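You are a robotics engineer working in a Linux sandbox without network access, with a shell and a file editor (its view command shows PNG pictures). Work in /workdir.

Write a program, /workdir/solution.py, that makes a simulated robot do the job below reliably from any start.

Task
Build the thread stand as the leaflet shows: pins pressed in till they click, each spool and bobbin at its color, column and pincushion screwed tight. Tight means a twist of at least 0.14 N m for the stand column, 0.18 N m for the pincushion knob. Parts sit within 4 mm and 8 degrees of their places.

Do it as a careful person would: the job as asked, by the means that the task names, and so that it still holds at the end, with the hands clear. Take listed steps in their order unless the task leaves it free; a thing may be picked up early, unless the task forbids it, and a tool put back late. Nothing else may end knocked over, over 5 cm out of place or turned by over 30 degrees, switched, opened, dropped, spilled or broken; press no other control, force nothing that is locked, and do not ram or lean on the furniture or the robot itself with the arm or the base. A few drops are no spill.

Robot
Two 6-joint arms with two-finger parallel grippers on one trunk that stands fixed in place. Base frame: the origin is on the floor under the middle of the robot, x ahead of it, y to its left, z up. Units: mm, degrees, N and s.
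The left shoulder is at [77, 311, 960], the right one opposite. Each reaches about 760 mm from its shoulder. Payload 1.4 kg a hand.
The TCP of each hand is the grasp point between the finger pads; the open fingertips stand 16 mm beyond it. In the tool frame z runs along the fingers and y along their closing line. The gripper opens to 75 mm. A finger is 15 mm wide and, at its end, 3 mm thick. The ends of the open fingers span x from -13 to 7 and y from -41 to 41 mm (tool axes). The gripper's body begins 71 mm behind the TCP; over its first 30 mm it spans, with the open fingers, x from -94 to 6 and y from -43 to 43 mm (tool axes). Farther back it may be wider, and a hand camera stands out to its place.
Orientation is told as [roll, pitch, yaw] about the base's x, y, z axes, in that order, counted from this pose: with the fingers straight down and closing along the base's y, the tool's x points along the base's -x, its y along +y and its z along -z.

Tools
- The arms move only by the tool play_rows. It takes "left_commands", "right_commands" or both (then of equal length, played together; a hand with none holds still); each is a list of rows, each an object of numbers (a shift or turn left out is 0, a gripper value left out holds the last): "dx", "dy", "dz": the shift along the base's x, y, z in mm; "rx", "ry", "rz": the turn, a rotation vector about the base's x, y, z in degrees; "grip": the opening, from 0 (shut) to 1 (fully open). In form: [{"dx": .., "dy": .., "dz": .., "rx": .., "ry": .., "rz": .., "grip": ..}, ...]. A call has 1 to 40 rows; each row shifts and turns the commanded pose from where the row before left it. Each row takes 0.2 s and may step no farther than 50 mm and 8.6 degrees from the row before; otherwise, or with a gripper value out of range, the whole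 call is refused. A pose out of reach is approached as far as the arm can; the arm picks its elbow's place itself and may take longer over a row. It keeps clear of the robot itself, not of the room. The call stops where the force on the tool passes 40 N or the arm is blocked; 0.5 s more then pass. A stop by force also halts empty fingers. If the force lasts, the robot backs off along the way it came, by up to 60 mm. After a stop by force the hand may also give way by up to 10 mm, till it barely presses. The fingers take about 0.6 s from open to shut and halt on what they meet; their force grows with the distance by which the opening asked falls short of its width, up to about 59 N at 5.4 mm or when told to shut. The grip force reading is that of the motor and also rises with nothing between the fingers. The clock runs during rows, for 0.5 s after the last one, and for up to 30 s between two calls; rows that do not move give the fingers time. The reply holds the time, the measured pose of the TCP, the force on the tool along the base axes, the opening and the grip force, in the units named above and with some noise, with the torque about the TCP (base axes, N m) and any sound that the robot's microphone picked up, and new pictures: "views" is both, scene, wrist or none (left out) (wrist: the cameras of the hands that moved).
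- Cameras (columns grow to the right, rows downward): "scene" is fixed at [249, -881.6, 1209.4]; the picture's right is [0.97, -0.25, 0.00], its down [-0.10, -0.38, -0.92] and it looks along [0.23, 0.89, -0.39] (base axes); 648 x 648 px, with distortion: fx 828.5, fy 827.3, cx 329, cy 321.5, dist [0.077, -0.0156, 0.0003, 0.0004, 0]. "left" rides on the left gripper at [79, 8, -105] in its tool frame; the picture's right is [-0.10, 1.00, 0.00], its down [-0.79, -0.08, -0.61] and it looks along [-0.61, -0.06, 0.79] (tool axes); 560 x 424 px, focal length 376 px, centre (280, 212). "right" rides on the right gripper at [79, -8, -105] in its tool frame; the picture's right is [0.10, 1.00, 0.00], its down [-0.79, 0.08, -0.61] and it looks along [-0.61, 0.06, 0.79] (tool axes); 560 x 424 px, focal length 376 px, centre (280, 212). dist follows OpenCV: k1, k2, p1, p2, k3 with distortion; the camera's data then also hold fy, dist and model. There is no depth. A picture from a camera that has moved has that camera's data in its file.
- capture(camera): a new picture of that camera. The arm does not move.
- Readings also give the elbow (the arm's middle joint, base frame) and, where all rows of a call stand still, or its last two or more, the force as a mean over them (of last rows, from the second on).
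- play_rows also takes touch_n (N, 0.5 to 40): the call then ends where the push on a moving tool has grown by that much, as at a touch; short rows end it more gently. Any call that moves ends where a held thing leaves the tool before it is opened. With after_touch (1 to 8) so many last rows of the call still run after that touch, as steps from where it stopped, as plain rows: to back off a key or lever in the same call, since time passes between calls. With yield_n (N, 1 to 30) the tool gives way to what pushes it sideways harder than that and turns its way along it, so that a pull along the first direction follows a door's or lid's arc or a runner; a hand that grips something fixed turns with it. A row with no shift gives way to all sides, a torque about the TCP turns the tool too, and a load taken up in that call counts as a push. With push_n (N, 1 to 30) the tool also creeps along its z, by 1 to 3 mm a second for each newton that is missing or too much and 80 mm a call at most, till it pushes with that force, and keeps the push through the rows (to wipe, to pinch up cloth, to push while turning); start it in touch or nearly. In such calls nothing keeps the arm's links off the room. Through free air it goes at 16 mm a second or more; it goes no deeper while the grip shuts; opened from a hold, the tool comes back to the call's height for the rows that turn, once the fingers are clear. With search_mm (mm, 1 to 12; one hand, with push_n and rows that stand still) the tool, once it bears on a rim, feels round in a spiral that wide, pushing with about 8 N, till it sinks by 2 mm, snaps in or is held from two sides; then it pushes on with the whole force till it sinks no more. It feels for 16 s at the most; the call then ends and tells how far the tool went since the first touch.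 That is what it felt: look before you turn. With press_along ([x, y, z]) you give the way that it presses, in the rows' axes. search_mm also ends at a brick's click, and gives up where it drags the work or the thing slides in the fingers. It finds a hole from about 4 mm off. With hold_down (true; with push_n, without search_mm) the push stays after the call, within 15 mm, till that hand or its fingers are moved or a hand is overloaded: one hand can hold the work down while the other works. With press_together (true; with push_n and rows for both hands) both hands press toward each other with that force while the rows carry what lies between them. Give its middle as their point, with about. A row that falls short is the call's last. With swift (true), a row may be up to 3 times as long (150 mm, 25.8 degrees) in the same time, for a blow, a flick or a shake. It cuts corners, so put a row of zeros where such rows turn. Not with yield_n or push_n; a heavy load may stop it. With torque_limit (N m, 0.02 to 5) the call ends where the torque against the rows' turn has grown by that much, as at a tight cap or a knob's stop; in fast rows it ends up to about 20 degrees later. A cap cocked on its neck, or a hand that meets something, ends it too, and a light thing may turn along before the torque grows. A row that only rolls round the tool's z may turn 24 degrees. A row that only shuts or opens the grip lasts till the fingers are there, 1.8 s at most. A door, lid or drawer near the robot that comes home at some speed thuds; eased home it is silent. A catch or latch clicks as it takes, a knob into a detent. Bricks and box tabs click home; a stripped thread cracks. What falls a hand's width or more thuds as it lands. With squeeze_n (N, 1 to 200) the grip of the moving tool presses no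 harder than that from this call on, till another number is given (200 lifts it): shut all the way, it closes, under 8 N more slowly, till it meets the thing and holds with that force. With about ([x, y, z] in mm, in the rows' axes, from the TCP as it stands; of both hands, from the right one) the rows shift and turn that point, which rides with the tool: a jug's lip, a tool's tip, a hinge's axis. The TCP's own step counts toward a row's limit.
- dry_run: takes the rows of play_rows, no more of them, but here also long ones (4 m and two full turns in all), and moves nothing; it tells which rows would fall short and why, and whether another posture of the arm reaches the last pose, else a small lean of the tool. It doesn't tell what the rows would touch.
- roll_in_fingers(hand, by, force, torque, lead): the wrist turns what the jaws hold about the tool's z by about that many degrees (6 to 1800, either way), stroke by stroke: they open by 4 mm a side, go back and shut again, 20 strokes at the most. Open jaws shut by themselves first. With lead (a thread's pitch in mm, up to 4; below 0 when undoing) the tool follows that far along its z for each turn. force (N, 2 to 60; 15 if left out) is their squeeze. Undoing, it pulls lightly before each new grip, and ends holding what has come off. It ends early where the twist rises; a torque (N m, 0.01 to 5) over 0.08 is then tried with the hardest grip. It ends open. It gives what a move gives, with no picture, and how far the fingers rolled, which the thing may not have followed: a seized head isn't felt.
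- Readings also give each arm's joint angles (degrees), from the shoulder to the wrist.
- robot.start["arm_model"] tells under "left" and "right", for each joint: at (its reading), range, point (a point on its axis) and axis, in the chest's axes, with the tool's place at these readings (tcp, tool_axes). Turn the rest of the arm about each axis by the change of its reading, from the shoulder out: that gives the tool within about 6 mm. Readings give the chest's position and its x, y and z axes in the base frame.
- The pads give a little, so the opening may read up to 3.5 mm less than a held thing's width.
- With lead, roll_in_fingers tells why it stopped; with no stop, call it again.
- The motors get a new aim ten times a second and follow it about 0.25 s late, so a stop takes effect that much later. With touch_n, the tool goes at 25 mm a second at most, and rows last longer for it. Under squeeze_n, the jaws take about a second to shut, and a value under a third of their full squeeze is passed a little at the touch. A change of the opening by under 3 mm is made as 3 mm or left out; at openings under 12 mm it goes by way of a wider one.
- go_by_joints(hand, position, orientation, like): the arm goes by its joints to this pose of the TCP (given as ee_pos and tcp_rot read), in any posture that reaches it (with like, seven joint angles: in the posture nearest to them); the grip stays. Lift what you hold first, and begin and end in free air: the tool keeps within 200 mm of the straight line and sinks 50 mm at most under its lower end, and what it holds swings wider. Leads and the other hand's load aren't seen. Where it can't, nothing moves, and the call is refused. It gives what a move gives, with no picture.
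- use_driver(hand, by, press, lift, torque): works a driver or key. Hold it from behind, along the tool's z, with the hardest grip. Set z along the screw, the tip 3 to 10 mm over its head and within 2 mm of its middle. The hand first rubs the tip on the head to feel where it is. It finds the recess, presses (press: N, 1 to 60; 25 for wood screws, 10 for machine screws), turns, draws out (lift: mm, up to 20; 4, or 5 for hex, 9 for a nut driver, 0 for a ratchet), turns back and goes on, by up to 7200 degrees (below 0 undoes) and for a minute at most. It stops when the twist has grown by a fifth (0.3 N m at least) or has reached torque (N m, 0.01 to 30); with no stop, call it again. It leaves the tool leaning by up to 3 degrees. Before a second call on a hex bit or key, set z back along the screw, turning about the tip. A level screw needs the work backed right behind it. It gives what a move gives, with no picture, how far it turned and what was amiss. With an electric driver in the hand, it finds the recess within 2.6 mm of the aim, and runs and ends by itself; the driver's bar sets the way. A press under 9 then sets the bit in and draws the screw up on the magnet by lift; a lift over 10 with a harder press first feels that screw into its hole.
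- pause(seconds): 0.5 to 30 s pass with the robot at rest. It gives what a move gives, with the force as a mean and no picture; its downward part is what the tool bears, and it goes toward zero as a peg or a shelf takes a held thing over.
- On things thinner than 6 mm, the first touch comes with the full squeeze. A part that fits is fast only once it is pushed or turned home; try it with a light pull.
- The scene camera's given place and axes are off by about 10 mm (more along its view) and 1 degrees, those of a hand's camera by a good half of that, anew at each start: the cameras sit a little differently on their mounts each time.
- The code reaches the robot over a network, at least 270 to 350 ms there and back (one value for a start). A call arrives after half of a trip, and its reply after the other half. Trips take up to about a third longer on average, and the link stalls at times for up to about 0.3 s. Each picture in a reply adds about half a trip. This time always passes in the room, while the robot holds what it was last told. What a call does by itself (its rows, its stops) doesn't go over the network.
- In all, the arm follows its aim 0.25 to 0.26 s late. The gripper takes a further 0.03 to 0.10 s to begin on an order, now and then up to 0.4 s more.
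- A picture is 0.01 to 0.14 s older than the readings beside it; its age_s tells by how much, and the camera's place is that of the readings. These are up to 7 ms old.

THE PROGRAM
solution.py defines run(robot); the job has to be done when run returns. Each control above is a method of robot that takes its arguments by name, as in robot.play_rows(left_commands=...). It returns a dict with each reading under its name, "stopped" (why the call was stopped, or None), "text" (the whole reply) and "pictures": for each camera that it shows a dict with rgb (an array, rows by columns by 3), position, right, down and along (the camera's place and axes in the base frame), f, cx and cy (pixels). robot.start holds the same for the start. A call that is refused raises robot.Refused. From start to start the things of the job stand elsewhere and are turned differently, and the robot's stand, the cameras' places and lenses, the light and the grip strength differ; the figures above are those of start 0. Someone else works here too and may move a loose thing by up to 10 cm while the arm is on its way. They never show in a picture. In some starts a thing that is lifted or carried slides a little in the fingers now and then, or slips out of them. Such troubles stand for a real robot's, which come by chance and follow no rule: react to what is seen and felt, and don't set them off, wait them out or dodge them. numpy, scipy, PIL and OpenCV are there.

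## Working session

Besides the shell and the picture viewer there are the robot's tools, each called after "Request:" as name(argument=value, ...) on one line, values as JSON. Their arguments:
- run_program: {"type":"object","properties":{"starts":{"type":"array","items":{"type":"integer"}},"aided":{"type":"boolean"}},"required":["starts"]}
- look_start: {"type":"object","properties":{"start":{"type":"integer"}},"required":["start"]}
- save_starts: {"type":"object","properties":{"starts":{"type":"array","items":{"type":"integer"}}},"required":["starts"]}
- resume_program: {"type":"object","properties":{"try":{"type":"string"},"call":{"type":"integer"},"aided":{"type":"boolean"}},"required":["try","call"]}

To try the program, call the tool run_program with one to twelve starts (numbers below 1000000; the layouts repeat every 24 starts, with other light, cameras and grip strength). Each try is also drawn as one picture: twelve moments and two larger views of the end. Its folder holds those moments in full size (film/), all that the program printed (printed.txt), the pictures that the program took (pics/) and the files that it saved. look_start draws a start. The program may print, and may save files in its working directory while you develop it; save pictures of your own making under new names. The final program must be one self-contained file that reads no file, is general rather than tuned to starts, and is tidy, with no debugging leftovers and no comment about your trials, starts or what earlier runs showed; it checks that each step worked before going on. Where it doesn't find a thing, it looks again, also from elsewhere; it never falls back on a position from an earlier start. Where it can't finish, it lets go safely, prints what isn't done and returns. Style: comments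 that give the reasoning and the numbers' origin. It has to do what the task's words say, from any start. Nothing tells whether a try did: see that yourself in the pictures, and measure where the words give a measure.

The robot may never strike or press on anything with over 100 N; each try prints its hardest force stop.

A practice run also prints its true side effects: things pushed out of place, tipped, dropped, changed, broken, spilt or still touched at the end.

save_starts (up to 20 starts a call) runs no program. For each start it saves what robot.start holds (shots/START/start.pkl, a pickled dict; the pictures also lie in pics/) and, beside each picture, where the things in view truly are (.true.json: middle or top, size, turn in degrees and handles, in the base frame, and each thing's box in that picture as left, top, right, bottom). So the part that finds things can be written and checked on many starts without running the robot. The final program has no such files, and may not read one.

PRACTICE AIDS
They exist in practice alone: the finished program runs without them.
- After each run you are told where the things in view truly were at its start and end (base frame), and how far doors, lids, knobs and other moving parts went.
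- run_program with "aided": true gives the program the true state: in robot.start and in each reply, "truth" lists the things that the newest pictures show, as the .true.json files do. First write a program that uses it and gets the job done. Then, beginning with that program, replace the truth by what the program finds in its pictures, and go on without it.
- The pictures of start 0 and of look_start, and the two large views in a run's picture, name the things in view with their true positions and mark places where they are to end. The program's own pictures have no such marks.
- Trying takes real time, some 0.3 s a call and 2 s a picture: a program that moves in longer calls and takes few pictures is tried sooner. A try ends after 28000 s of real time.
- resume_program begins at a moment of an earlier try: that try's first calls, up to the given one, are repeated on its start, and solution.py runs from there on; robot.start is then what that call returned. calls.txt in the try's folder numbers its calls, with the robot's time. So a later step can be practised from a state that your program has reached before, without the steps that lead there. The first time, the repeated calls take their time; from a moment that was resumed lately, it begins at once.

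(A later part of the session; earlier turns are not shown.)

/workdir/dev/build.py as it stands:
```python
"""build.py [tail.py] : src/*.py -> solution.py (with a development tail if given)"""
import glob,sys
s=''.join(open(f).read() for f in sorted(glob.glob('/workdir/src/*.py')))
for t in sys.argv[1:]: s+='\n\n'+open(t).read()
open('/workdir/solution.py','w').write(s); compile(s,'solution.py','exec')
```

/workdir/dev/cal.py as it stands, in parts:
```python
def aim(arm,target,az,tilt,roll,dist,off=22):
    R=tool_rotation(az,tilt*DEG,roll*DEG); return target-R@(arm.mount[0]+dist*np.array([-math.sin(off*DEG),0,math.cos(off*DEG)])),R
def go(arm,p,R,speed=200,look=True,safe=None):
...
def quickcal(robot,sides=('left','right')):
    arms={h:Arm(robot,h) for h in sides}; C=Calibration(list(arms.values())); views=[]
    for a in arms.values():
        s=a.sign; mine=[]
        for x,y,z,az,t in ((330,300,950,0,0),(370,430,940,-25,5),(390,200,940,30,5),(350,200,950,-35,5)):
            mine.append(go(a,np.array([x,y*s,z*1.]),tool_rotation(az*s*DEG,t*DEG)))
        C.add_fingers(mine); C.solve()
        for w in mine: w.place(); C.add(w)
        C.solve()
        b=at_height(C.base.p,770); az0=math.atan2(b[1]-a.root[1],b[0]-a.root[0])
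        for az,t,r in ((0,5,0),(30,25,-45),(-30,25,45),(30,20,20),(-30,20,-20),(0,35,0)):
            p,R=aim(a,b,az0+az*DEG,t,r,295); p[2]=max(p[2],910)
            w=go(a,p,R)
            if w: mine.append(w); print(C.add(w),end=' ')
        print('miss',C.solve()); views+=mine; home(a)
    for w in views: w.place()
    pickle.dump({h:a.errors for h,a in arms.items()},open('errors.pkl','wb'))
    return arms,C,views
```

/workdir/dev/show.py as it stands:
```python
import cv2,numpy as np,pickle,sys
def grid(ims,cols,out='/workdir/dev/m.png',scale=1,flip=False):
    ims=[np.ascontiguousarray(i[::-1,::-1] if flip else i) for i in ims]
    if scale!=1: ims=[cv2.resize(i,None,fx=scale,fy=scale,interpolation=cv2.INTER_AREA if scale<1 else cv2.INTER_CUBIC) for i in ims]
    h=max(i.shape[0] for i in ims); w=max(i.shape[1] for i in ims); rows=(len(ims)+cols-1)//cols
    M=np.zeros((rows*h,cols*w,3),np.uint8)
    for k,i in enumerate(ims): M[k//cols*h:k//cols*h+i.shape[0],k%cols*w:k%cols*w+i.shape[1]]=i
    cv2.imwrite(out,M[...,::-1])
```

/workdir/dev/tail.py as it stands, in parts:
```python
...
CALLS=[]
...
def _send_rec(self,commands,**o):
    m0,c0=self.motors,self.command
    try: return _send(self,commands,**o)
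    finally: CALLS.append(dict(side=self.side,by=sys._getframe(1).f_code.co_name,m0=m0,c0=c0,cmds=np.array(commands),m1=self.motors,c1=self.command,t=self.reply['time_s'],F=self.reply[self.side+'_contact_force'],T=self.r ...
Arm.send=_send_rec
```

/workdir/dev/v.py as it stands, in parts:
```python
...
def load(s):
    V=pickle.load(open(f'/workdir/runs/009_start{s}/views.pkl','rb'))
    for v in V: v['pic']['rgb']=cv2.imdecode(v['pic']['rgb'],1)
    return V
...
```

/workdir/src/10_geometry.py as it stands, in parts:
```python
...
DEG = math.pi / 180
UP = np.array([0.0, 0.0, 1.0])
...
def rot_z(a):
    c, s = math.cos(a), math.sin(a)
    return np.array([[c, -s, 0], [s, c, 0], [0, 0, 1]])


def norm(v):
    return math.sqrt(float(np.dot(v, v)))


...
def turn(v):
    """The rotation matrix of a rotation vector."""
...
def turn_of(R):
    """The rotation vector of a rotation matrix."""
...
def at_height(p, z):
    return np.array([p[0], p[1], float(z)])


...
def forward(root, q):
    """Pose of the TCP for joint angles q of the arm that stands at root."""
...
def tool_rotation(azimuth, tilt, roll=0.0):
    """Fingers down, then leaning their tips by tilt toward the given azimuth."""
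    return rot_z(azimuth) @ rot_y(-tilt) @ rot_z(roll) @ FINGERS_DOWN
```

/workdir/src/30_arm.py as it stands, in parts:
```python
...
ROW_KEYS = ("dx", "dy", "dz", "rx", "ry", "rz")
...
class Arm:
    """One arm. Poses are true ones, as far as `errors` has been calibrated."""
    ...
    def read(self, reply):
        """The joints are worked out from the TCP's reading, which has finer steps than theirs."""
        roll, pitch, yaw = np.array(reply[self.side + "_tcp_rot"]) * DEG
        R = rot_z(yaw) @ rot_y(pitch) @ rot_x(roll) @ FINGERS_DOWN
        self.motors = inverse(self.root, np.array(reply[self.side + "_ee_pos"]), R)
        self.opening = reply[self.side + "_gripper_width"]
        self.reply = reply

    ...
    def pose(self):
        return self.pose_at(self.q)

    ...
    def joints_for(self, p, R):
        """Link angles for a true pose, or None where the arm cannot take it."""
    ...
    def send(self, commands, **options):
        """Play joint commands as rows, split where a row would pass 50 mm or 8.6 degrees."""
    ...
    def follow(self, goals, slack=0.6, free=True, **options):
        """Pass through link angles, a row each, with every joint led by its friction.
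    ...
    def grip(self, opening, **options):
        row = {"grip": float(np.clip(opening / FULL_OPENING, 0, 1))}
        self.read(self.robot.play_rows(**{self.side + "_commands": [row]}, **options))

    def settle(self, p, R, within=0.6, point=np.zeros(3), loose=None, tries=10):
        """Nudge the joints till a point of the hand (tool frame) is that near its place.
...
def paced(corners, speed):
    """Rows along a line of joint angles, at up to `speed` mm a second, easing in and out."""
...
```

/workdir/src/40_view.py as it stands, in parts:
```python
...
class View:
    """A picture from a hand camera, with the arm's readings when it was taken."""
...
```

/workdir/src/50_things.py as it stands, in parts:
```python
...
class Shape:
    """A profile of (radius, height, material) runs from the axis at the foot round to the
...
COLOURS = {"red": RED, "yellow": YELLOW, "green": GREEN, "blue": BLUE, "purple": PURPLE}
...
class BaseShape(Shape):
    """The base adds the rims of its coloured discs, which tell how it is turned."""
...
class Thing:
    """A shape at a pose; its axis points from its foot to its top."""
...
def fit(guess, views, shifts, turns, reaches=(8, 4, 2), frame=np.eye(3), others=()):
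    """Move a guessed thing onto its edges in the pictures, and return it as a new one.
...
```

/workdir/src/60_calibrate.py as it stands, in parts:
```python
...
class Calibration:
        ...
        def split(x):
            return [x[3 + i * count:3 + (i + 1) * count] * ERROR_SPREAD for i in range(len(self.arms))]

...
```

View /workdir/dev/m.png

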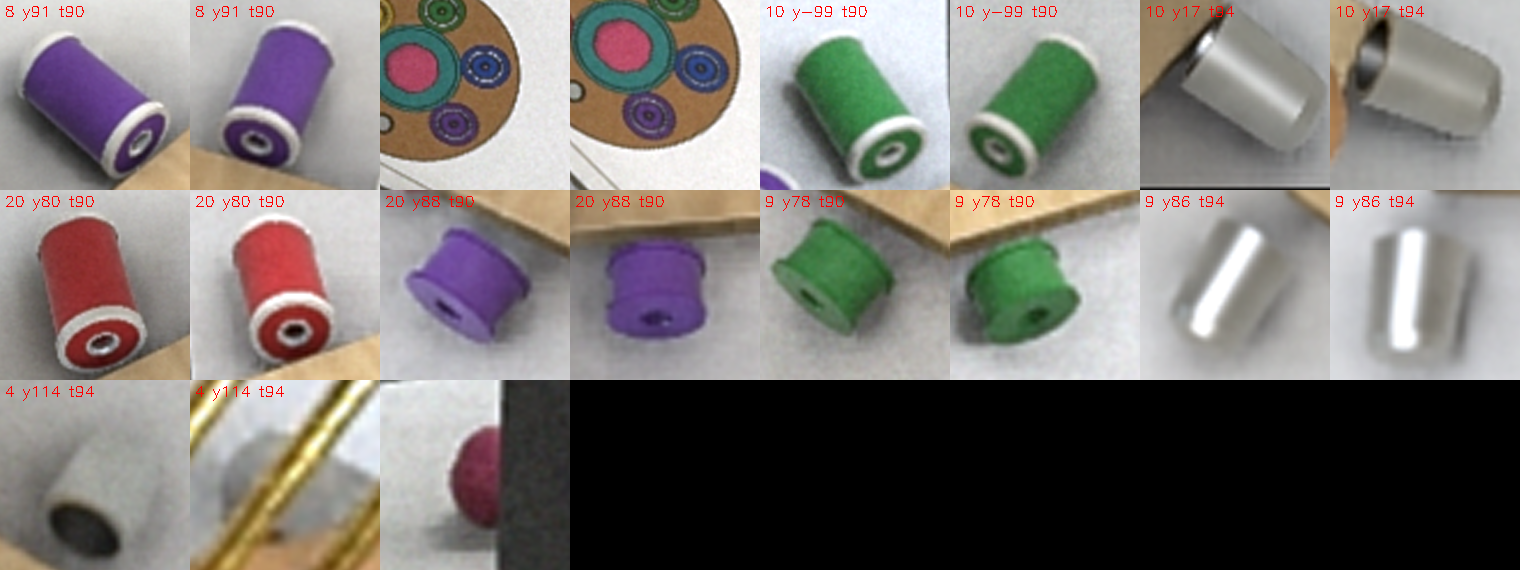

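```bash
cd /workdir; cat > src/55_shapes.py <<'E'


def mirrored(lower_half, height):
    """The whole profile of a part that is alike at both ends."""
    materials = [corner[2] for corner in lower_half]
    upper = zip(lower_half[::-1], materials[-2::-1] + [0])
    return lower_half + [(r, height - z, material) for (r, z, _), material in upper]


# The profiles are measured from close pictures. Bores count as dark spots.
METAL = HIDDEN - 1
BASE = BaseShape("base", [(0, 0, 0), (82, 0.6, WOOD), (82, 20, WOOD), (0, 20, 0)])
STUD = Shape("base stud", [(0, 0, 0), (3.9, 0, BRASS), (3.9, 12, BRASS), (2.9, 13, BRASS), (0, 13, 0)])
PEG = Shape("peg", [(0, 0, 0), (5.5, 0, WOOD), (5.5, 12, WOOD), (3.5, 14, WOOD), (0, 14, 0)])
COLUMN = Shape("column", [(0, 0, DARK), (4.2, 0, WOOD), (12.4, 0, WOOD), (12.4, 12, WOOD), (10.3, 20, WOOD),
                          (10.3, 81, WOOD), (12.4, 89, WOOD), (12.4, 94, WOOD), (2.9, 94, BRASS),
                          (2.9, 107.8, BRASS), (1.7, 109, BRASS), (0, 109, 0)])
PIN = Shape("pin", mirrored([(0, 0, BRASS), (1.7, 0, BRASS), (2.5, 0.8, BRASS)], 75), reversible=True)
SPOOLS = {name: Shape(name + " spool", mirrored(
    [(0, 0, DARK), (3.2, 0, PALE), (5.3, 0, colour), (11.1, 0, PALE), (13.5, 0, PALE), (13.5, 3.5, PALE),
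     (12.3, 3.5, colour)], 45), reversible=True) for name, colour in COLOURS.items()}
BOBBINS = {name: Shape(name + " bobbin", mirrored(
    [(0, 0, DARK), (3, 0, colour), (10, 0, colour), (10, 1, colour), (9.1, 1, colour)], 11.8),
    reversible=True) for name, colour in COLOURS.items()}
THIMBLE = Shape("thimble", [(0, 0, DARK), (7.8, 0, METAL), (9, 0, METAL), (7.6, 20.5, METAL), (6.2, 22, METAL),
                            (0, 22, 0)])
DISH = Shape("dish", [(0, 0, 0), (3.4, 0, TEAL), (37.3, 0, TEAL), (39, 14.6, TEAL), (35.4, 14.6, TEAL),
                      (35, 3.4, TEAL), (3.4, 3.4, 0), (0, 3.4, 0)])
CUSHION = Shape("pincushion", [(0, 0, DARK), (3.2, 0, WOOD), (11.8, 0, WOOD), (11.8, 20, WOOD),
                               (21.5, 20, WOOD | BOARD), (21.5, 31.5, PINK)]
                + [(22 * math.cos(a), 37.3 + 14 * math.sin(a), PINK) for a in np.arange(0, 91, 15) * DEG])
E
python dev/alltruth.py | head -26 | cut -c1-170
```

```text
{'notions dish', 'bobbin', 'thread stand base', 'embroidery spool', 'stand column', 'thimble', 'spool pin'}
 0 B:519,32,767 t0     Col:-                 Cu:-                 D:519,-138,765 t0   T:522,-342,769 t0    P3: [ 609 -201]..[ 587 -271]
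 1 B:490,71,767 t0     Col:-                 Cu:-                 D:375,-133,765 t0   T:418,-293,769 t0    P3: [ 514 -120]..[ 525 -194]
 2 B:512,116,767 t0    Col:-                 Cu:-                 D:400,-56,765 t0    T:363,-266,769 t0    P3: [482 -76]..[ 482 -150]
 3 B:535,5,767 t0      Col:-                 Cu:-                 D:330,-185,765 t0   T:455,-279,769 t0    P3: [ 489 -169]..[ 487 -243]
 4 B:504,-28,767 t0    Col:-                 Cu:-                 D:408,-191,765 t0   T:523,-404,758 t94   P3: [ 493 -216]..[ 490 -289]
 5 B:620,9,767 t0      Col:-                 Cu:-                 D:448,-151,765 t0   T:544,-374,769 t0    P3: [ 568 -191]..[ 565 -265]
 6 B:552,80,767 t0     Col:-                 Cu:-                 D:450,-120,765 t0   T:388,-312,769 t0    P4: [ 527 -130]..[ 522 -241]
 7 B:561,56,767 t0     Col:-                 Cu:-                 D:380,-105,765 t0   T:482,-108,769 t0    P3: [ 522 -123]..[ 526 -196]
 8 B:525,-6,767 t0     Col:-                 Cu:-                 D:348,-143,765 t0   T:453,-187,769 t0    P3: [ 480 -187]..[ 473 -261]
 9 B:588,-52,767 t0    Col:-                 Cu:-                 D:365,-427,764 t11  T:347,-191,758 t94   P3: [ 533 -232]..[ 533 -306]
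10 B:510,95,767 t0     Col:-                 Cu:-                 D:383,-100,765 t0   T:508,-288,758 t94   P4: [472 -85]..[ 486 -195]
11 B:490,59,767 t0     Col:-                 Cu:-                 D:322,-110,765 t0   T:435,-311,769 t0    P3: [ 477 -134]..[ 474 -208]
12 B:587,143,767 t0    Col:-                 Cu:-                 D:382,-43,765 t0    T:487,-174,769 t0    P3: [527 -85]..[ 516 -158]
13 B:439,111,767 t0    Col:-                 Cu:-                 D:368,-122,765 t0   T:445,-231,769 t0    P3: [482 -98]..[ 485 -172]
14 B:528,148,767 t0    Col:-                 Cu:-                 D:410,-51,765 t0    T:557,-186,761 t0    P3: [512 -46]..[ 515 -120]
15 B:617,-32,767 t0    Col:495,-393,812 t0   Cu:-                 D:438,-184,765 t0   T:549,-411,769 t0    P2: [ 571 -334]..[ 572 -371]
16 B:506,51,767 t0     Col:-                 Cu:-                 D:316,-83,765 t12   T:488,-304,769 t0    P3: [ 482 -126]..[ 482 -200]
17 B:514,9,767 t0      Col:-                 Cu:-                 D:344,-173,765 t0   T:459,-287,769 t0    P3: [ 503 -192]..[ 496 -266]
18 B:480,23,767 t0     Col:-                 Cu:-                 D:363,-157,765 t0   T:443,-321,769 t0    P3: [ 473 -171]..[ 473 -245]
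19 B:461,71,767 t0     Col:-                 Cu:-                 D:354,-116,765 t0   T:453,-121,769 t0    P3: [ 504 -141]..[ 480 -249]
20 B:489,112,767 t0    Col:-                 Cu:-                 D:374,-63,765 t0    T:466,-146,769 t0    P3: [516 -66]..[ 523 -139]
21 B:498,-9,767 t0     Col:-                 Cu:-                 D:309,-208,764 t10  T:449,-177,769 t0    P3: [ 482 -176]..[ 482 -250]
22 B:518,125,767 t0    Col:-                 Cu:-                 D:471,-38,765 t0    T:420,-240,769 t0    P3: [552 -65]..[ 556 -139]
23 B:511,38,767 t0     Col:-                 Cu:-                 D:318,-122,762 t7   T:-                  P4: [ 442 -185]..[ 455 -296]
0 S 646,345 540,180 609,186 564,424(t90) 616,241 | b 502,237 540,300 522,343 451,285 480,180
```

```bash
cd /workdir; python - <<'E'
s=open('dev/cal.py').read()
s=s.replace("""            p,R=aim(a,b,az0+az*DEG,t,r,295); p[2]=max(p[2],910)
            w=go(a,p,R)""","""            for dist in range(280,520,20):
                p,R=aim(a,b,az0+az*DEG,t,r,dist); p[2]=max(p[2],910)
                if a.joints_for(p,R) is not None: break
            w=go(a,p,R)""")
s=s.replace("pickle.dump({h:a.errors for h,a in arms.items()},open('errors.pkl','wb'))","save(arms,base=C.base)")
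s+='''
def save(arms,name='state',**k):
    pickle.dump(dict(arms={h:(a.errors,a.command,a.lead,a.white) for h,a in arms.items()},things={n:(t.shape.name,t.p,t.R) for n,t in k.items()}),open(name+'.pkl','wb'))
def restore(robot,d,name='state'):
    S=pickle.load(open(f'/workdir/runs/{d}/{name}.pkl','rb')); arms={}
    shapes={s.name:s for s in [BASE,COLUMN,PIN,THIMBLE,DISH,CUSHION,*SPOOLS.values(),*BOBBINS.values()]}
    for h,v in S['arms'].items():
        a=arms[h]=Arm(robot,h); a.errors,a.command,a.lead,a.white=v
    return arms,{n:Thing(shapes[s],p,R) for n,(s,p,R) in S['things'].items()}
def line(arm,p,R,speed,look=False,**o):
    p0,R0=arm.pose(); v=turn_of(R@R0.T); n=int(norm(p-p0)/15+norm(v)/.15)+2
    c=[arm.joints_for(p0+(p-p0)*f,turn(v*f)@R0) for f in np.linspace(0,1,n)[1:]]
    assert all(q is not None for q in c),('unreachable',p)
    arm.follow(paced([arm.q]+c,speed),**o,**({'views':'wrist'} if look else {}))
    return View(arm,arm.reply['pictures'][arm.side]) if look else None
def snap(arm):
    arm.send([arm.command],views='wrist'); return View(arm,arm.reply['pictures'][arm.side])
def info(a,tag=''):
    r=a.reply; h=a.side
    print(tag,'t%.0f'%r['time_s'],'p',a.pose()[0],'lead',(a.command-a.motors)/DEG,'F',r[h+'_contact_force'],'T',r[h+'_torque'],'w',a.opening,r[h+'_grasp_force'],[l for l in r['text'].split('\\n') if 'sound' in l.lower() or 'hear' in l.lower()])
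def refit(base,views): return fit(base,views,(8,8,8),(1,1,10),(10,6,3,2))
'''
open('dev/cal.py','w').write(s)
E
cat > dev/x1.py <<'E'
@dev
def run(robot):
    arms,C,views=quickcal(robot)
    print('calls so far',len(CALLS))
    L=arms['left']; base=C.base; print(base.p)
    az=math.atan2(base.p[1]-300,base.p[0]-60); R=tool_rotation(az,30*DEG)
    pad=np.array([0,0,9.])
    tgt=lambda: at_height(base.p,779)-R@pad
    L.grip(30)
    w=go(L,tgt()-R[:,2]*50,R,safe=900); base=refit(base,[w]); print(base.p,base.support)
    w=line(L,tgt()+UP*18,R,60,look=True); base=refit(base,[w]); print(base.p,base.support)
    print(L.settle(tgt()+UP*18,R,loose=UP)); line(L,tgt(),R,20,look=True); info(L,'at stud')
    L.grip(0); snap(L); info(L,'shut')
    p0=L.pose()[0]
    line(L,p0+UP*8,R,20,look=True,free=False); info(L,'lifted')
    R2=rot_z(40*DEG)@R; p1=at_height(base.p+[-70,0,0],779)-R2@pad
    line(L,p1+UP*8,R2,50,look=True,free=False); info(L,'moved')
    line(L,p1,R2,15,look=True,free=False); info(L,'down')
    L.grip(30); line(L,p1+UP*60,R2,60,look=True); info(L,'up')
    print(L.reply['text'])
E
python dev/build.py dev/tail.py dev/cal.py dev/x1.py
```

```text
(no output)
```

Request:
run_program(starts=[3], aided=true)

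```text
start 3: the program ran to its end; ended at 118 s after 41 calls; force stops 0; side effects: none; picture: runs/016_start3/film.png
truly, at the start (base frame, mm): thread stand base middle [535.0, 5.0, 767.0], turned -95.0 degrees; embroidery spool middle [480.0, 296.0, 780.0], turned 86.0 degrees; bobbin middle [356.0, 244.0, 764.0], turned 86.0 degrees; embroidery spool middle [412.0, 180.0, 780.0], turned 86.0 degrees; bobbin middle [420.0, 300.0, 764.0], turned 86.0 degrees; embroidery spool middle [472.0, 176.0, 780.0], turned 86.0 degrees; bobbin middle [382.0, 341.0, 764.0], turned 7.0 degrees; embroidery spool middle [549.0, 338.0, 772.0], turned 16.0 degrees; bobbin middle [360.0, 304.0, 764.0], turned 86.0 degrees; embroidery spool middle [476.0, 236.0, 780.0], turned 86.0 degrees; bobbin middle [352.0, 184.0, 764.0], turned 86.0 degrees; notions dish middle [330.0, -185.0, 765.0], turned 4.0 degrees; thimble middle [455.0, -279.0, 769.0], turned -140.0 degrees; spool pin middle [489.0, -169.0, 799.0], turned 89.0 degrees; spool pin middle [488.0, -206.0, 799.0], turned 89.0 degrees; spool pin middle [487.0, -243.0, 799.0], turned 89.0 degrees
truly, at the end (base frame, mm): thread stand base middle [535.0, 5.0, 767.0], turned -95.0 degrees; embroidery spool middle [472.0, 176.0, 780.0], turned 86.0 degrees; notions dish middle [330.0, -185.0, 765.0], turned 4.0 degrees; thimble middle [455.0, -279.0, 769.0], turned -140.0 degrees; spool pin middle [489.0, -169.0, 799.0], turned 89.0 degrees; spool pin middle [488.0, -206.0, 799.0], turned 89.0 degrees; spool pin middle [487.0, -243.0, 799.0], turned 89.0 degrees; spool pin middle [486.0, -280.0, 799.0], turned 89.0 degrees; spool pin middle [486.0, -317.0, 799.0], turned 89.0 degrees; stand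 column middle [408.0, -336.0, 812.0], turned 89.0 degrees; pincushion knob middle [333.0, -283.0, 783.0], turned -154.0 degrees; spool board middle [418.0, 270.0, 754.0], turned -94.0 degrees; thread stand leaflet middle [748.0, 31.0, 883.0], turned -90.0 degrees; pin board middle [415.0, -241.0, 764.0], turned -91.0 degrees
```

```bash
cd /workdir; cat runs/016_start3/out.txt | cut -c1-400; tail -22 runs/016_start3/calls.txt | cut -c1-100; cat > dev/lv.py <<'E'
"""lv.py run first last [cols scale]: show logged views"""
import sys; sys.path.insert(0,'/workdir/dev')
from show import *
L=pickle.load(open(f'/workdir/runs/{sys.argv[1]}/views.pkl','rb')); ids=eval(sys.argv[2]); ims=[]
for i in ids:
    im=cv2.imdecode(L[i]['pic']['rgb'],1)[::-1,::-1].copy(); cv2.putText(im,f"{i%len(L)} t{L[i]['t']:.0f}",(4,20),0,.7,(255,60,60),2); ims.append(im)
grid(ims,int(sys.argv[3]) if len(sys.argv)>3 else 4,scale=float(sys.argv[4]) if len(sys.argv)>4 else .6); print(len(L),'views')
E
python dev/lv.py 016_start3 'range(-8,0)'
```

```text
unreachable [ 409.54   68.92 1117.79]
True True True True True miss 0.7288518914933262
unreachable [ 415.93  -57.11 1117.79]
True True True True True miss 0.6795951503301854
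calls so far 20
[535.68  12.01 760.  ]
[533.24   9.86 759.84] 0.8531239458421946
[533.75  10.65 760.6 ] 0.8588417643596431
32.556284230068265
at stud t100 p [525.08  40.31 795.81] lead [-4.88  5.79 -4.76 -4.57  5.12 -2.86] F [-2.2, 1.3, 1.3] T [0.02, 0.06, -0.08] w 30.0 0.0 []
shut t103 p [526.69  39.1  795.96] lead [-4.83  5.76 -4.81 -3.99  5.06 -2.89] F [-0.3, 0.1, 2.1] T [0.0, 0.06, -0.04] w 0.0 37.5 []
lifted t105 p [519.9   65.55 816.14] lead [-4.67  1.65 -1.97 -5.77  4.45 -1.39] F [4.6, -1.0, -0.4] T [-0.03, 0.06, 0.04] w 0.0 37.3 []
moved t110 p [452.28  36.77 800.96] lead [ -5.32   8.64 -10.55   4.43   6.42  -3.65] F [-1.8, 1.4, 0.7] T [-0.01, -0.01, -0.09] w 0.0 37.3 []
down t114 p [444.64  41.61 788.27] lead [ -5.39   8.64 -11.42   3.57   6.83  -3.51] F [-3.0, 1.7, 0.9] T [-0.03, 0.04, -0.04] w 0.0 36.9 []
up t118 p [448.22  39.38 849.19] lead [ -5.42   8.82 -10.92   3.54   6.73  -3.37] F [-3.4, 2.2, 0.4] T [-0.04, 0.0, -0.06] w 30.0 0.1 []
time_s: 118.2
left_ee_pos: [449.0, 32.7, 850.7]
left_tcp_rot: [-3.9, -26.1, 8.8]
left_contact_force: [-3.4, 2.2, 0.4]
left_torque: [-0.04, 0.0, -0.06]
left_gripper_width: 30.0
left_grasp_force: 0.1
left_joint angles: [36.4, 36.1, 0.0, 87.5, 34.7, 105.2, 41.3]
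left_elbow: [201.0, 195.9, 1173.0]
right_ee_pos: [259.6, -436.6, 975.4]
right_tcp_rot: [1.5, 1.0, -2.1]
right_contact_force: [1.4, -0.4, 1.2]
right_torque: [0.0, 0.02, -0.06]
right_gripper_width: 74.9
right_grasp_force: 0.0
right_joint angles: [-30.0, 3.2, 0.0, 102.6, 75.8, 89.2, -27.9]
right_elbow: [90.1, -317.2, 1224.0]
left joints allow a turn about the tool's z of: [160.0, -70.0]
chest position: [0.2, 0.1, 960.0]
chest axes: [[1.0, 0.0, 0.0], [0.0, 1.0, 0.0], [0.0, 0.0, 1.0]]
real 87 cpu 3
20 74.4 s play_rows
21 75.7 s play_rows
22 81.5 s play_rows
23 84.1 s play_rows
24 85.6 s play_rows
25 86.8 s play_rows
26 88.0 s play_rows
27 89.3 s play_rows
28 90.6 s play_rows
29 91.9 s play_rows
30 93.1 s play_rows
31 94.4 s play_rows
32 95.6 s play_rows
33 96.9 s play_rows
34 100.2 s play_rows
35 101.6 s play_rows
36 102.6 s play_rows
37 105.1 s play_rows
38 110.4 s play_rows
39 113.8 s play_rows
40 115.3 s play_rows
41 118.2 s play_rows
26 views
```

View /workdir/dev/m.png

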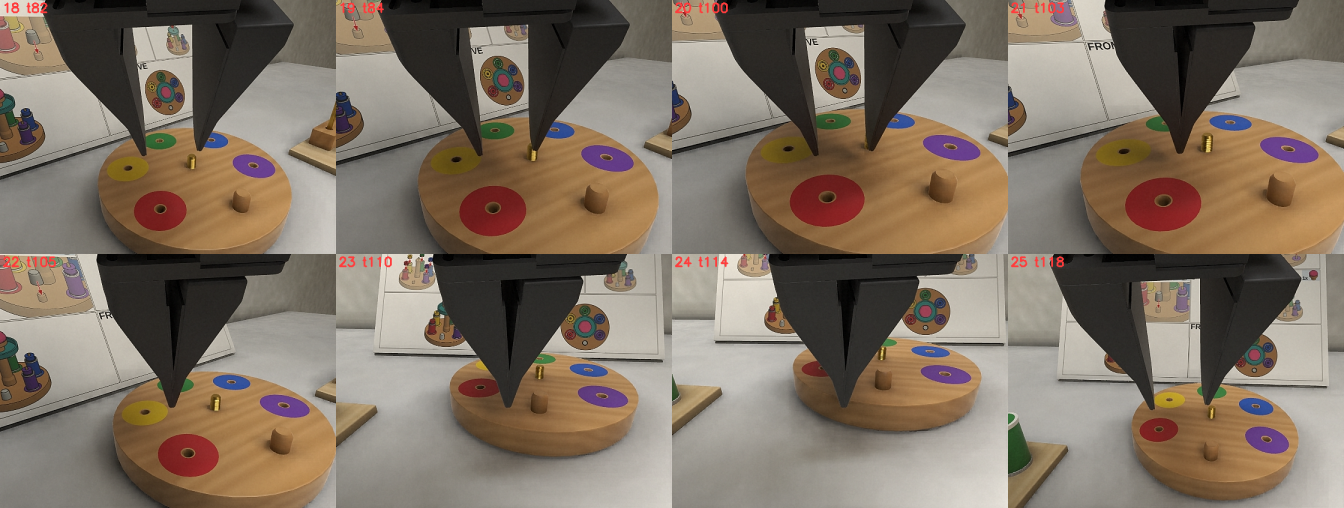

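```bash
cd /workdir; cat > dev/lc.py <<'E'
exec(open('/workdir/dev/off.py').read())
C=pickle.load(open(f'/workdir/runs/{sys.argv[1]}/calls.pkl','rb'))
for i in eval(sys.argv[2]):
    c=C[i]; print(i,c['side'][0],c['by'][:7],'t%.0f'%c['t'],len(c['cmds']),'q',np.round(c['m1']/DEG),'lead',np.round((c['c1']-c['m1'])/DEG,1),np.round(forward(np.array([60,300 if c['side']=='left' else -300,960]),c['m1'])[0]))
E
python dev/lc.py 016_start3 'range(0,23)'
```

```text
0 l follow t2 9 q [  0.   9. 101.  69.  -0.  -0.] lead [ 0.3 -1.4  0.7 -0.6  1.   1. ] [330. 301. 952.]
1 l follow t5 8 q [19. 18. 93. 66. -4. 44.] lead [ 0.5  1.2 -1.3 -0.5 -0.8  1. ] [369. 430. 939.]
2 l follow t9 12 q [-14.  20.  90.  67.   3. -43.] lead [-0.5  1.3 -1.3  0.8  1.  -1. ] [388. 200. 940.]
3 l follow t13 11 q [-21.  12.  97.  66.  -1.  14.] lead [-0.3 -1.5  0.8 -0.7 -1.   1.1] [349. 199. 952.]
4 l follow t16 10 q [-39.  34.  75.  54.  11.   9.] lead [-4.1  6.  -5.9 -3.8  4.  -2.1] [433.  49. 920.]
5 l follow t19 9 q [-19.  37.  70.  56. -21.  -5.] lead [-4.8  2.9 -1.5 -6.   2.9 -5.5] [473.  93. 924.]
6 l follow t22 9 q [-33.  38.  68.  58.   5. -51.] lead [ -5.5   9.4 -12.9   3.8   6.4  -4.1] [446.  22. 920.]
7 l follow t28 15 q [-24.  40.  64.  67. -12.  55.] lead [-3.1  3.4 -1.8 -5.2 -2.  -1.7] [478. 112. 918.]
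8 l follow t31 10 q [-28.  15. 104.  29.  -6.   1.] lead [-6.2  2.1 -0.1 -7.5  6.2 -4. ] [425.  85. 925.]
9 l follow t36 14 q [36. 11. 93. 81. -1. 38.] lead [-6.9 -7.5  8.8 -5.8  0.3 -4.7] [264. 478. 984.]
10 r follow t39 9 q [ -0.   9. 101.  69.  -0.  -1.] lead [-0.3 -1.3  1.1 -0.9 -0.8 -0.4] [ 330. -302.  954.]
11 r follow t41 8 q [-19.  18.  93.  66.   4. -44.] lead [-0.4  1.1 -1.3 -0.7  0.8 -0.8] [ 368. -430.  938.]
12 r follow t45 12 q [13. 20. 90. 67. -3. 43.] lead [ 0.7  1.  -1.2  0.7 -0.9  0.8] [ 388. -201.  939.]
13 r follow t49 12 q [ 21.  12.  97.  66.   1. -15.] lead [ 0.5 -1.3  0.8 -0.6  0.9 -0.6] [ 349. -199.  952.]
14 r follow t53 9 q [25. 42. 64. 55. 15. 11.] lead [ 0.5  1.4 -1.2 -0.9  1.2  0.8] [477. -50. 912.]
15 r follow t56 9 q [ 43.  42.  64.  55. -16.  -6.] lead [ 0.4  1.2  0.6 -0.4 -0.8 -0.9] [449.  -9. 907.]
16 r follow t59 9 q [ 28.  45.  57.  62.  11. -51.] lead [-0.5  1.5 -1.4  1.   1.1 -0.7] [500. -65. 910.]
17 r follow t65 15 q [ 38.  50.  48.  66. -11.  55.] lead [ 0.5  1.2 -0.8  0.6 -0.8  0.7] [462.  19. 911.]
18 r follow t69 10 q [34. 22. 99. 26. -0.  2.] lead [-0.5 -1.6  0.8 -0.9  0.9 -0.8] [437. -47. 907.]
19 r follow t74 16 q [-30.   4. 102.  76.   1. -28.] lead [-0.5 -1.   0.8  0.7  0.8 -0.7] [ 263. -437.  976.]
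20 l follow t82 19 q [-27.  43.  81.  30.  -6.   4.] lead [-4.9  5.1 -2.2 -5.6  3.4 -3.6] [503.  53. 838.]
21 l follow t84 8 q [-28.  50.  74.  28.  -5.   3.] lead [-4.9  6.  -6.  -4.2  5.  -2.9] [523.  38. 813.]
22 l settle t86 2 q [-28.  50.  74.  28.  -7.   3.] lead [-3.9  4.1 -4.  -4.4  3.  -1.7] [523.  38. 814.]
```

```bash
cd /workdir; head -12 runs/016_start3/calls.txt; sed -i "s/w=self.opening))/w=self.opening,text=extra(self.reply)))/" dev/tail.py; cat >> dev/tail.py <<'E'
def extra(r): return ' | '.join(l for l in r['text'].split('\n') if not l.startswith(('left_','right_','time_s','chest','left joints','right joints')))
E
cat > dev/x1.py <<'E'
@dev
def run(robot):
    C=pickle.load(open('/workdir/runs/016_start3/calls.pkl','rb')); c=C[4]
    L=Arm(robot,'left'); L.command=c['c0']; info(L)
    pr=robot.play_rows
    class W:
        def play_rows(s,**k):
            print(robot.dry_run(**k)['text'][:900]); r=pr(**k); print(list(r)); return r
    L.robot=W()
    L.send(list(c['cmds'])); info(L); print(extra(L.reply)); print(c['cmds']/DEG)
E
python dev/build.py dev/tail.py dev/cal.py dev/x1.py
```

```text
1 2.5 s play_rows
2 5.2 s play_rows
3 8.6 s play_rows
4 12.9 s play_rows
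5 15.5 s play_rows
6 18.7 s play_rows
7 21.6 s play_rows
8 27.6 s play_rows
9 31.4 s play_rows
10 36.0 s play_rows
11 38.7 s play_rows
12 41.3 s play_rows
```

Request:
resume_program(try="016_start3", call=4)

```text
start 3: the program ran to its end; ended at 16 s after 2 calls; force stops 0; side effects: none; picture: runs/017_start3/film.png
truly, at the start (base frame, mm): thread stand base middle [535.0, 5.0, 767.0], turned -95.0 degrees; embroidery spool middle [480.0, 296.0, 780.0], turned 86.0 degrees; bobbin middle [356.0, 244.0, 764.0], turned 86.0 degrees; embroidery spool middle [412.0, 180.0, 780.0], turned 86.0 degrees; bobbin middle [420.0, 300.0, 764.0], turned 86.0 degrees; embroidery spool middle [472.0, 176.0, 780.0], turned 86.0 degrees; bobbin middle [382.0, 341.0, 764.0], turned 7.0 degrees; embroidery spool middle [549.0, 338.0, 772.0], turned 16.0 degrees; bobbin middle [360.0, 304.0, 764.0], turned 86.0 degrees; embroidery spool middle [476.0, 236.0, 780.0], turned 86.0 degrees; bobbin middle [352.0, 184.0, 764.0], turned 86.0 degrees; notions dish middle [330.0, -185.0, 765.0], turned 4.0 degrees; thimble middle [455.0, -279.0, 769.0], turned -140.0 degrees; spool pin middle [489.0, -169.0, 799.0], turned 89.0 degrees; spool pin middle [488.0, -206.0, 799.0], turned 89.0 degrees; spool pin middle [487.0, -243.0, 799.0], turned 89.0 degrees
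truly, at the end (base frame, mm): thread stand base middle [535.0, 5.0, 767.0], turned -95.0 degrees; embroidery spool middle [480.0, 296.0, 780.0], turned 86.0 degrees; bobbin middle [356.0, 244.0, 764.0], turned 86.0 degrees; embroidery spool middle [412.0, 180.0, 780.0], turned 86.0 degrees; bobbin middle [420.0, 300.0, 764.0], turned 86.0 degrees; embroidery spool middle [472.0, 176.0, 780.0], turned 86.0 degrees; bobbin middle [382.0, 341.0, 764.0], turned 7.0 degrees; embroidery spool middle [549.0, 338.0, 772.0], turned 16.0 degrees; bobbin middle [360.0, 304.0, 764.0], turned 86.0 degrees; embroidery spool middle [476.0, 236.0, 780.0], turned 86.0 degrees; bobbin middle [352.0, 184.0, 764.0], turned 86.0 degrees; notions dish middle [330.0, -185.0, 765.0], turned 4.0 degrees; thimble middle [455.0, -279.0, 769.0], turned -140.0 degrees; spool pin middle [489.0, -169.0, 799.0], turned 89.0 degrees; spool pin middle [488.0, -206.0, 799.0], turned 89.0 degrees; spool pin middle [487.0, -243.0, 799.0], turned 89.0 degrees
```

```bash
cd /workdir; cat runs/017*/out.txt
```

```text
 t13 p [350.13 199.63 951.05] lead [-0.35 -1.56  0.78 -0.67 -0.95  1.12] F [3.2, -1.1, 1.7] T [0.06, 0.02, 0.05] w 74.9 0.1 []
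left hand would fall short: row 7, 8, 9 (row 7: the arm would meet the other arm; short by 23.0 mm and 2.0 degrees; no clear posture reaches the last pose from here; it does with the tool turned by [-9.0, 11.0, -5.0] degrees about the base axes)
['stopped', 'text', 'time_s', 'left_ee_pos', 'left_tcp_rot', 'left_contact_force', 'left_torque', 'left_gripper_width', 'left_grasp_force', 'left_joint angles', 'left_elbow', 'left hand out of reach, approached as far as the arm can', 'right_ee_pos', 'right_tcp_rot', 'right_contact_force', 'right_torque', 'right_gripper_width', 'right_grasp_force', 'right_joint angles', 'right_elbow', "left joints allow a turn about the tool's z of", 'chest position', 'chest axes', 'pictures']
 t16 p [433.31  50.4  918.2 ] lead [-4.15  6.17 -6.25 -3.66  4.05 -2.01] F [-3.3, 3.2, -1.2] T [-0.01, 0.08, -0.06] w 74.9 0.0 []
left hand out of reach, approached as far as the arm can: row 7 (row 7: the arm would meet the other arm; short by 24.0 mm and 2.0 degrees)
[[-22.34  15.03  94.13  64.33   0.79  15.6 ]
 [-24.86  18.06  91.03  62.62   2.54  12.24]
 [-28.45  22.38  86.61  60.18   5.05  11.12]
 [-32.04  26.71  82.19  57.74   7.55  10.01]
 [-35.63  31.04  77.76  55.29  10.05   8.9 ]
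 [-39.07  35.19  73.52  52.95  12.45   7.83]
 [-41.31  37.89  70.76  51.42  14.01   7.13]
 [-42.53  39.36  69.26  50.59  14.86   6.75]
 [-42.96  39.88  68.73  50.3   15.16   6.62]
 [-42.96  39.88  68.73  50.3   15.16   6.62]]
real 1 cpu 0
```

```bash
cd /workdir; cat > dev/x1.py <<'E'
@dev
def run(robot):
    C=pickle.load(open('/workdir/runs/016_start3/calls.pkl','rb')); c=C[4]
    L=Arm(robot,'left'); L.command=c['c0']
    p0,R0=forward(L.root,L.command)
    def dry(q):
        p,R=forward(L.root,q); t=robot.dry_run(left_commands=[dict(zip(ROW_KEYS,np.r_[p-p0,turn_of(R@R0.T)/DEG].tolist()))])['text']
        return t
    q0=np.array([-42.96,39.88,68.73,50.3,15.16,6.62])*DEG
    print(dry(q0)); print(dry(c['c0']+.01))
    for j,ds in enumerate([(-30,-20,-10,-5,5,10),(-10,-5,5,10),(-10,-5,5,10),(-20,-10,10,20),(-30,-10,10,30),(-40,-20,20,40)]):
        for d in ds:
            q=q0+np.eye(6)[j]*d*DEG; t=dry(q); print(j+1,d,forward(L.root,q)[0].round(),t[:130] if 'short' in t else 'ok')
E
python dev/build.py dev/tail.py dev/cal.py dev/x1.py
```

```text
(no output)
```

Request:
resume_program(try="016_start3", call=4)

```text
start 3: the program ran to its end; ended at 22 s after 28 calls; force stops 0; side effects: none; picture: runs/018_start3/film.png
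truly, at the start (base frame, mm): thread stand base middle [535.0, 5.0, 767.0], turned -95.0 degrees; embroidery spool middle [480.0, 296.0, 780.0], turned 86.0 degrees; bobbin middle [356.0, 244.0, 764.0], turned 86.0 degrees; embroidery spool middle [412.0, 180.0, 780.0], turned 86.0 degrees; bobbin middle [420.0, 300.0, 764.0], turned 86.0 degrees; embroidery spool middle [472.0, 176.0, 780.0], turned 86.0 degrees; bobbin middle [382.0, 341.0, 764.0], turned 7.0 degrees; embroidery spool middle [549.0, 338.0, 772.0], turned 16.0 degrees; bobbin middle [360.0, 304.0, 764.0], turned 86.0 degrees; embroidery spool middle [476.0, 236.0, 780.0], turned 86.0 degrees; bobbin middle [352.0, 184.0, 764.0], turned 86.0 degrees; notions dish middle [330.0, -185.0, 765.0], turned 4.0 degrees; thimble middle [455.0, -279.0, 769.0], turned -140.0 degrees; spool pin middle [489.0, -169.0, 799.0], turned 89.0 degrees; spool pin middle [488.0, -206.0, 799.0], turned 89.0 degrees; spool pin middle [487.0, -243.0, 799.0], turned 89.0 degrees
truly, at the end (base frame, mm): thread stand base middle [535.0, 5.0, 767.0], turned -95.0 degrees; embroidery spool middle [480.0, 296.0, 780.0], turned 86.0 degrees; bobbin middle [356.0, 244.0, 764.0], turned 86.0 degrees; embroidery spool middle [412.0, 180.0, 780.0], turned 86.0 degrees; bobbin middle [420.0, 300.0, 764.0], turned 86.0 degrees; embroidery spool middle [472.0, 176.0, 780.0], turned 86.0 degrees; bobbin middle [382.0, 341.0, 764.0], turned 7.0 degrees; embroidery spool middle [549.0, 338.0, 772.0], turned 16.0 degrees; bobbin middle [360.0, 304.0, 764.0], turned 86.0 degrees; embroidery spool middle [476.0, 236.0, 780.0], turned 86.0 degrees; bobbin middle [352.0, 184.0, 764.0], turned 86.0 degrees; notions dish middle [330.0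, -185.0, 765.0], turned 4.0 degrees; thimble middle [455.0, -279.0, 769.0], turned -140.0 degrees; spool pin middle [489.0, -169.0, 799.0], turned 89.0 degrees; spool pin middle [488.0, -206.0, 799.0], turned 89.0 degrees; spool pin middle [487.0, -243.0, 799.0], turned 89.0 degrees
```

```bash
cd /workdir; cat runs/018*/out.txt
```

```text
left hand would fall short: row 1 (row 1: the arm would meet the other arm; short by 55.0 mm and 6.0 degrees; no clear posture reaches the last pose from here; it does with the tool turned by [-9.0, 11.0, -5.0] degrees about the base axes)
every row is in reach
1 -30 [ 248. -148.  908.] left hand would fall short: row 1 (row 1: the arm would meet the other arm; short by 154.0 mm and 19.0 degrees; no clear posture r
1 -20 [ 323. -109.  908.] left hand would fall short: row 1 (row 1: the arm would meet the other arm; short by 138.0 mm and 16.0 degrees; no clear posture r
1 -10 [390. -57. 908.] left hand would fall short: row 1 (row 1: the arm would meet the other arm; short by 115.0 mm and 12.0 degrees; no clear posture r
1 -5 [420. -27. 908.] left hand would fall short: row 1 (row 1: the arm would meet the other arm; short by 99.0 mm and 10.0 degrees; no clear posture re
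1 5 [471.  41. 908.] ok
1 10 [492.  77. 908.] ok
2 -10 [448.   4. 989.] left hand would fall short: row 1 (row 1: the arm would meet the other arm; short by 46.0 mm and 6.0 degrees; no clear posture rea
2 -5 [449.   4. 949.] left hand would fall short: row 1 (row 1: the arm would meet the other arm; short by 57.0 mm and 7.0 degrees; no clear posture rea
2 5 [442.  10. 868.] left hand would fall short: row 1 (row 1: the arm would meet the other arm; short by 22.0 mm and 2.0 degrees; no clear posture rea
2 10 [435.  17. 828.] left hand would fall short: row 1 (row 1: the arm would meet the other arm; short by 33.0 mm and 3.0 degrees; no clear posture rea
3 -10 [476. -21. 963.] left hand would fall short: row 1 (row 1: the arm would meet the other arm; short by 68.0 mm and 8.0 degrees; no clear posture rea
3 -5 [462.  -9. 935.] left hand would fall short: row 1 (row 1: the arm would meet the other arm; short by 62.0 mm and 7.0 degrees; no clear posture rea
3 5 [430.  22. 883.] left hand would fall short: row 1 (row 1: the arm would meet the other arm; short by 42.0 mm and 4.0 degrees; no clear posture rea
3 10 [411.  39. 861.] left hand would fall short: row 1 (row 1: the arm would meet the other arm; short by 25.0 mm and 2.0 degrees; no clear posture rea
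4 -20 [503. -47. 937.] left hand would fall short: row 1 (row 1: the arm would meet the other arm; short by 82.0 mm and 10.0 degrees; no clear posture re
4 -10 [476. -21. 919.] left hand would fall short: row 1 (row 1: the arm would meet the other arm; short by 70.0 mm and 8.0 degrees; no clear posture rea
4 10 [417.  34. 904.] left hand would fall short: row 1 (row 1: the arm would meet the other arm; short by 42.0 mm and 4.0 degrees; no clear posture rea
4 20 [387.  62. 907.] left hand would fall short: row 1 (row 1: the arm would meet the other arm; short by 27.0 mm and 4.0 degrees; no clear posture rea
5 -30 [389. -58. 905.] left hand would fall short: row 1 (row 1: the arm would meet the other arm; short by 67.0 mm and 6.0 degrees; no clear posture rea
5 -10 [429. -16. 902.] left hand would fall short: row 1 (row 1: the arm would meet the other arm; short by 59.0 mm and 5.0 degrees; no clear posture rea
5 10 [462.  28. 918.] left hand would fall short: row 1 (row 1: the arm would meet the other arm; short by 53.0 mm and 8.0 degrees; no clear posture rea
5 30 [485.  70. 950.] left hand would fall short: row 1 (row 1: the arm would meet the other arm; short by 55.0 mm and 14.0 degrees; no clear posture re
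6 -40 [435. -21. 903.] left hand would fall short: row 1 (row 1: the arm would meet the other arm; short by 56.0 mm and 8.0 degrees; no clear posture rea
6 -20 [439.  -7. 905.] left hand would fall short: row 1 (row 1: the arm would meet the other arm; short by 54.0 mm and 5.0 degrees; no clear posture rea
6 20 [459.  14. 913.] left hand would fall short: row 1 (row 1: the arm would meet the other arm; short by 59.0 mm and 10.0 degrees; no clear posture re
6 40 [472.  18. 919.] left hand would fall short: row 1 (row 1: the arm would meet the other arm; short by 66.0 mm and 16.0 degrees; no clear posture re
real 6 cpu 0
```

```bash
cd /workdir; cat > dev/x1.py <<'E'
@dev
def run(robot):
    arms={h:Arm(robot,h) for h in('left','right')}
    def dry(L,q):
        p0,R0=forward(L.root,L.command)
        p,R=forward(L.root,q); return robot.dry_run(**{L.side+'_commands':[dict(zip(ROW_KEYS,np.r_[p-p0,turn_of(R@R0.T)/DEG].tolist()))]})['text']
    def sweep(L,posts):
        for post in posts:
            lo,hi=0,100; why=''
            for _ in range(6):
                m=(lo+hi)/2; t=dry(L,np.r_[-m*L.sign,post]*DEG)
                if 'short' in t: hi=m; why=t[38:85]
                else: lo=m
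            print(L.side,post,'limit',lo,forward(L.root,np.r_[-lo*L.sign,post]*DEG)[0].round(),why)
    posts=[(40,69,50,0,0),(10,100,70,0,0),(60,50,30,0,0),(30,110,20,0,0),(0,130,40,0,0)]
    for a in arms.values(): sweep(a,posts)
    R=arms['right']; R.follow(paced([R.q,np.array([-70,0,110,70,0,0])*DEG],200)); print('right swung out'); sweep(arms['left'],posts[:2])
    R.follow(paced([R.q,np.array([0,10,95,70,0,0])*DEG],200)); print('right ahead'); sweep(arms['left'],posts[:2])
    print(robot.start['arm_model'])
E
python dev/build.py dev/tail.py dev/cal.py dev/x1.py
```

```text
(no output)
```

Request:
run_program(starts=[3], aided=true)

```text
start 3: the program ran to its end; ended at 38 s after 86 calls; force stops 0; side effects: none; picture: runs/019_start3/film.png
truly, at the start (base frame, mm): thread stand base middle [535.0, 5.0, 767.0], turned -95.0 degrees; embroidery spool middle [480.0, 296.0, 780.0], turned 86.0 degrees; bobbin middle [356.0, 244.0, 764.0], turned 86.0 degrees; embroidery spool middle [412.0, 180.0, 780.0], turned 86.0 degrees; bobbin middle [420.0, 300.0, 764.0], turned 86.0 degrees; embroidery spool middle [472.0, 176.0, 780.0], turned 86.0 degrees; bobbin middle [382.0, 341.0, 764.0], turned 7.0 degrees; embroidery spool middle [549.0, 338.0, 772.0], turned 16.0 degrees; bobbin middle [360.0, 304.0, 764.0], turned 86.0 degrees; embroidery spool middle [476.0, 236.0, 780.0], turned 86.0 degrees; bobbin middle [352.0, 184.0, 764.0], turned 86.0 degrees; notions dish middle [330.0, -185.0, 765.0], turned 4.0 degrees; thimble middle [455.0, -279.0, 769.0], turned -140.0 degrees; spool pin middle [489.0, -169.0, 799.0], turned 89.0 degrees; spool pin middle [488.0, -206.0, 799.0], turned 89.0 degrees; spool pin middle [487.0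, -243.0, 799.0], turned 89.0 degrees
truly, at the end (base frame, mm): thread stand base middle [535.0, 5.0, 767.0], turned -95.0 degrees; embroidery spool middle [480.0, 296.0, 780.0], turned 86.0 degrees; bobbin middle [356.0, 244.0, 764.0], turned 86.0 degrees; embroidery spool middle [412.0, 180.0, 780.0], turned 86.0 degrees; bobbin middle [420.0, 300.0, 764.0], turned 86.0 degrees; embroidery spool middle [472.0, 176.0, 780.0], turned 86.0 degrees; bobbin middle [382.0, 341.0, 764.0], turned 7.0 degrees; embroidery spool middle [549.0, 338.0, 772.0], turned 16.0 degrees; bobbin middle [360.0, 304.0, 764.0], turned 86.0 degrees; embroidery spool middle [476.0, 236.0, 780.0], turned 86.0 degrees; bobbin middle [352.0, 184.0, 764.0], turned 86.0 degrees; notions dish middle [330.0, -185.0, 765.0], turned 4.0 degrees; thimble middle [455.0, -279.0, 769.0], turned -140.0 degrees; spool pin middle [489.0, -169.0, 799.0], turned 89.0 degrees; spool pin middle [488.0, -206.0, 799.0], turned 89.0 degrees; spool pin middle [487.0, -243.0, 799.0], turned 89.0 degrees
```

```bash
cd /workdir; cat runs/019*/out.txt | cut -c1-1800
```

```text
left (40, 69, 50, 0, 0) limit 39.0625 [437.  -6. 899.]  1: the arm would meet the other arm; short by 
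left (10, 100, 70, 0, 0) limit 92.1875 [ 50.  28. 952.]  1: the arm would meet the robot's body; short 
left (60, 50, 30, 0, 0) limit 37.5 [552. -78. 852.]  1: the arm would meet the other arm; short by 
left (30, 110, 20, 0, 0) limit 43.75 [346.  26. 799.]  1: the arm would meet the other arm; short by 
left (0, 130, 40, 0, 0) limit 54.6875 [201. 100. 868.]  1: the arm would meet the robot's body; short 
right (40, 69, 50, 0, 0) limit 42.1875 [420.  26. 899.] w 1: the arm would meet the other arm; short by
right (10, 100, 70, 0, 0) limit 92.1875 [ 50. -28. 952.] w 1: the arm would meet the robot's body; short
right (60, 50, 30, 0, 0) limit 40.625 [531. 104. 852.] w 1: the arm would meet the other arm; short by
right (30, 110, 20, 0, 0) limit 48.4375 [323.  -3. 799.] w 1: the arm would meet the other arm; short by
right (0, 130, 40, 0, 0) limit 54.6875 [ 201. -100.  868.] w 1: the arm would meet the robot's body; short
right swung out
left (40, 69, 50, 0, 0) limit 96.875 [   2. -182.  899.]  1: the arm would meet the robot's body; short 
left (10, 100, 70, 0, 0) limit 92.1875 [ 50.  28. 952.]  1: the arm would meet the robot's body; short 
right ahead
left (40, 69, 50, 0, 0) limit 92.1875 [  41. -186.  899.]  1: the arm would meet the robot's body; short 
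left (10, 100, 70, 0, 0) limit 92.1875 [ 50.  28. 952.]  1: the arm would meet the robot's body; short 
{'left': {'at': [30.25, 13.8, 0.0, 90.7, 75.11, 89.03, 29.29], 'range': [[-148.0, 173.0], [-88.0, 118.0], [0.0, 0.0], [2.0, 175.0], [-88.0, 88.0], [2.0, 178.0], [-118.0, 118.0]], 'point': [[60.0, 300.0, -40.9], [77.3, 289.9, 0.0], [77.3, 289.9, 0.0], [131.7, 258.2, 256.4], [349.6, 131.1, 253.1], [384.1, 111.0, 179.4], [349.9, 130.3, 143.8]], 'axis': [[0.0, 0.0, -1.0], [0.5037, 0.8639, 0.0], [0.0, 0.0, 0.0], [0.5037, 0.8639, 0.0], [0.5037, 0.8639, 0.0], [0.8638, -0.5037, 0.0068], [0.0027, 0.018, 0.9998]], 'slides': [False, False, False, False, False, False, False], 'tcp': [305.6, 128.6, 13.0], 'tool_axes': [[-0.9999, 0.0168, 0.0024], [0.0167, 0.9997, -0.0181], [-0.0027, -0.018, -0.9998]]}, 'right': {'at': [33.07, 18.94, 0.0, 84.28, 76.77, 89.34, 32.41], 'range': [[-148.0, 173.0], [-88.0, 118.0], [0.0, 0.0], [2.0, 175.0], [-88.0, 88.0], [2.0, 178.0], [-118.0, 118.0]], 'point': [[60.0, -300.0, -40.9], [76.7, -289.1, 0.0], [76.7, -289.1, 0.0], [148.6, -242.3, 249.7], [359.9, -104.7, 252.1], [393.0, -83.1, 178.1], [359.7, -104.3, 142.8]], 'axis': [[0.0, 0.0, 1.0], [-0.5457, 0.838, 0.0], [0.0, 0.0, 0.0], [-0.5457, 0.838, 0.0], [-0.5457, 0.838, 0.0], [-0.838, -0.5457, -0.0002], [-0.0062, 0.0097, -0.9999]], 'slides': [False, False, False, False, False, False, False], 'tcp': [314.9, -103.6, 12.0], 'tool_axes': [[-0.9999, -0.0116, 0.006], [-0.0115, 0.9999, 0.0098], [-0.0062, 0.0097, -0.9999]]}}
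real 23 cpu 0
```

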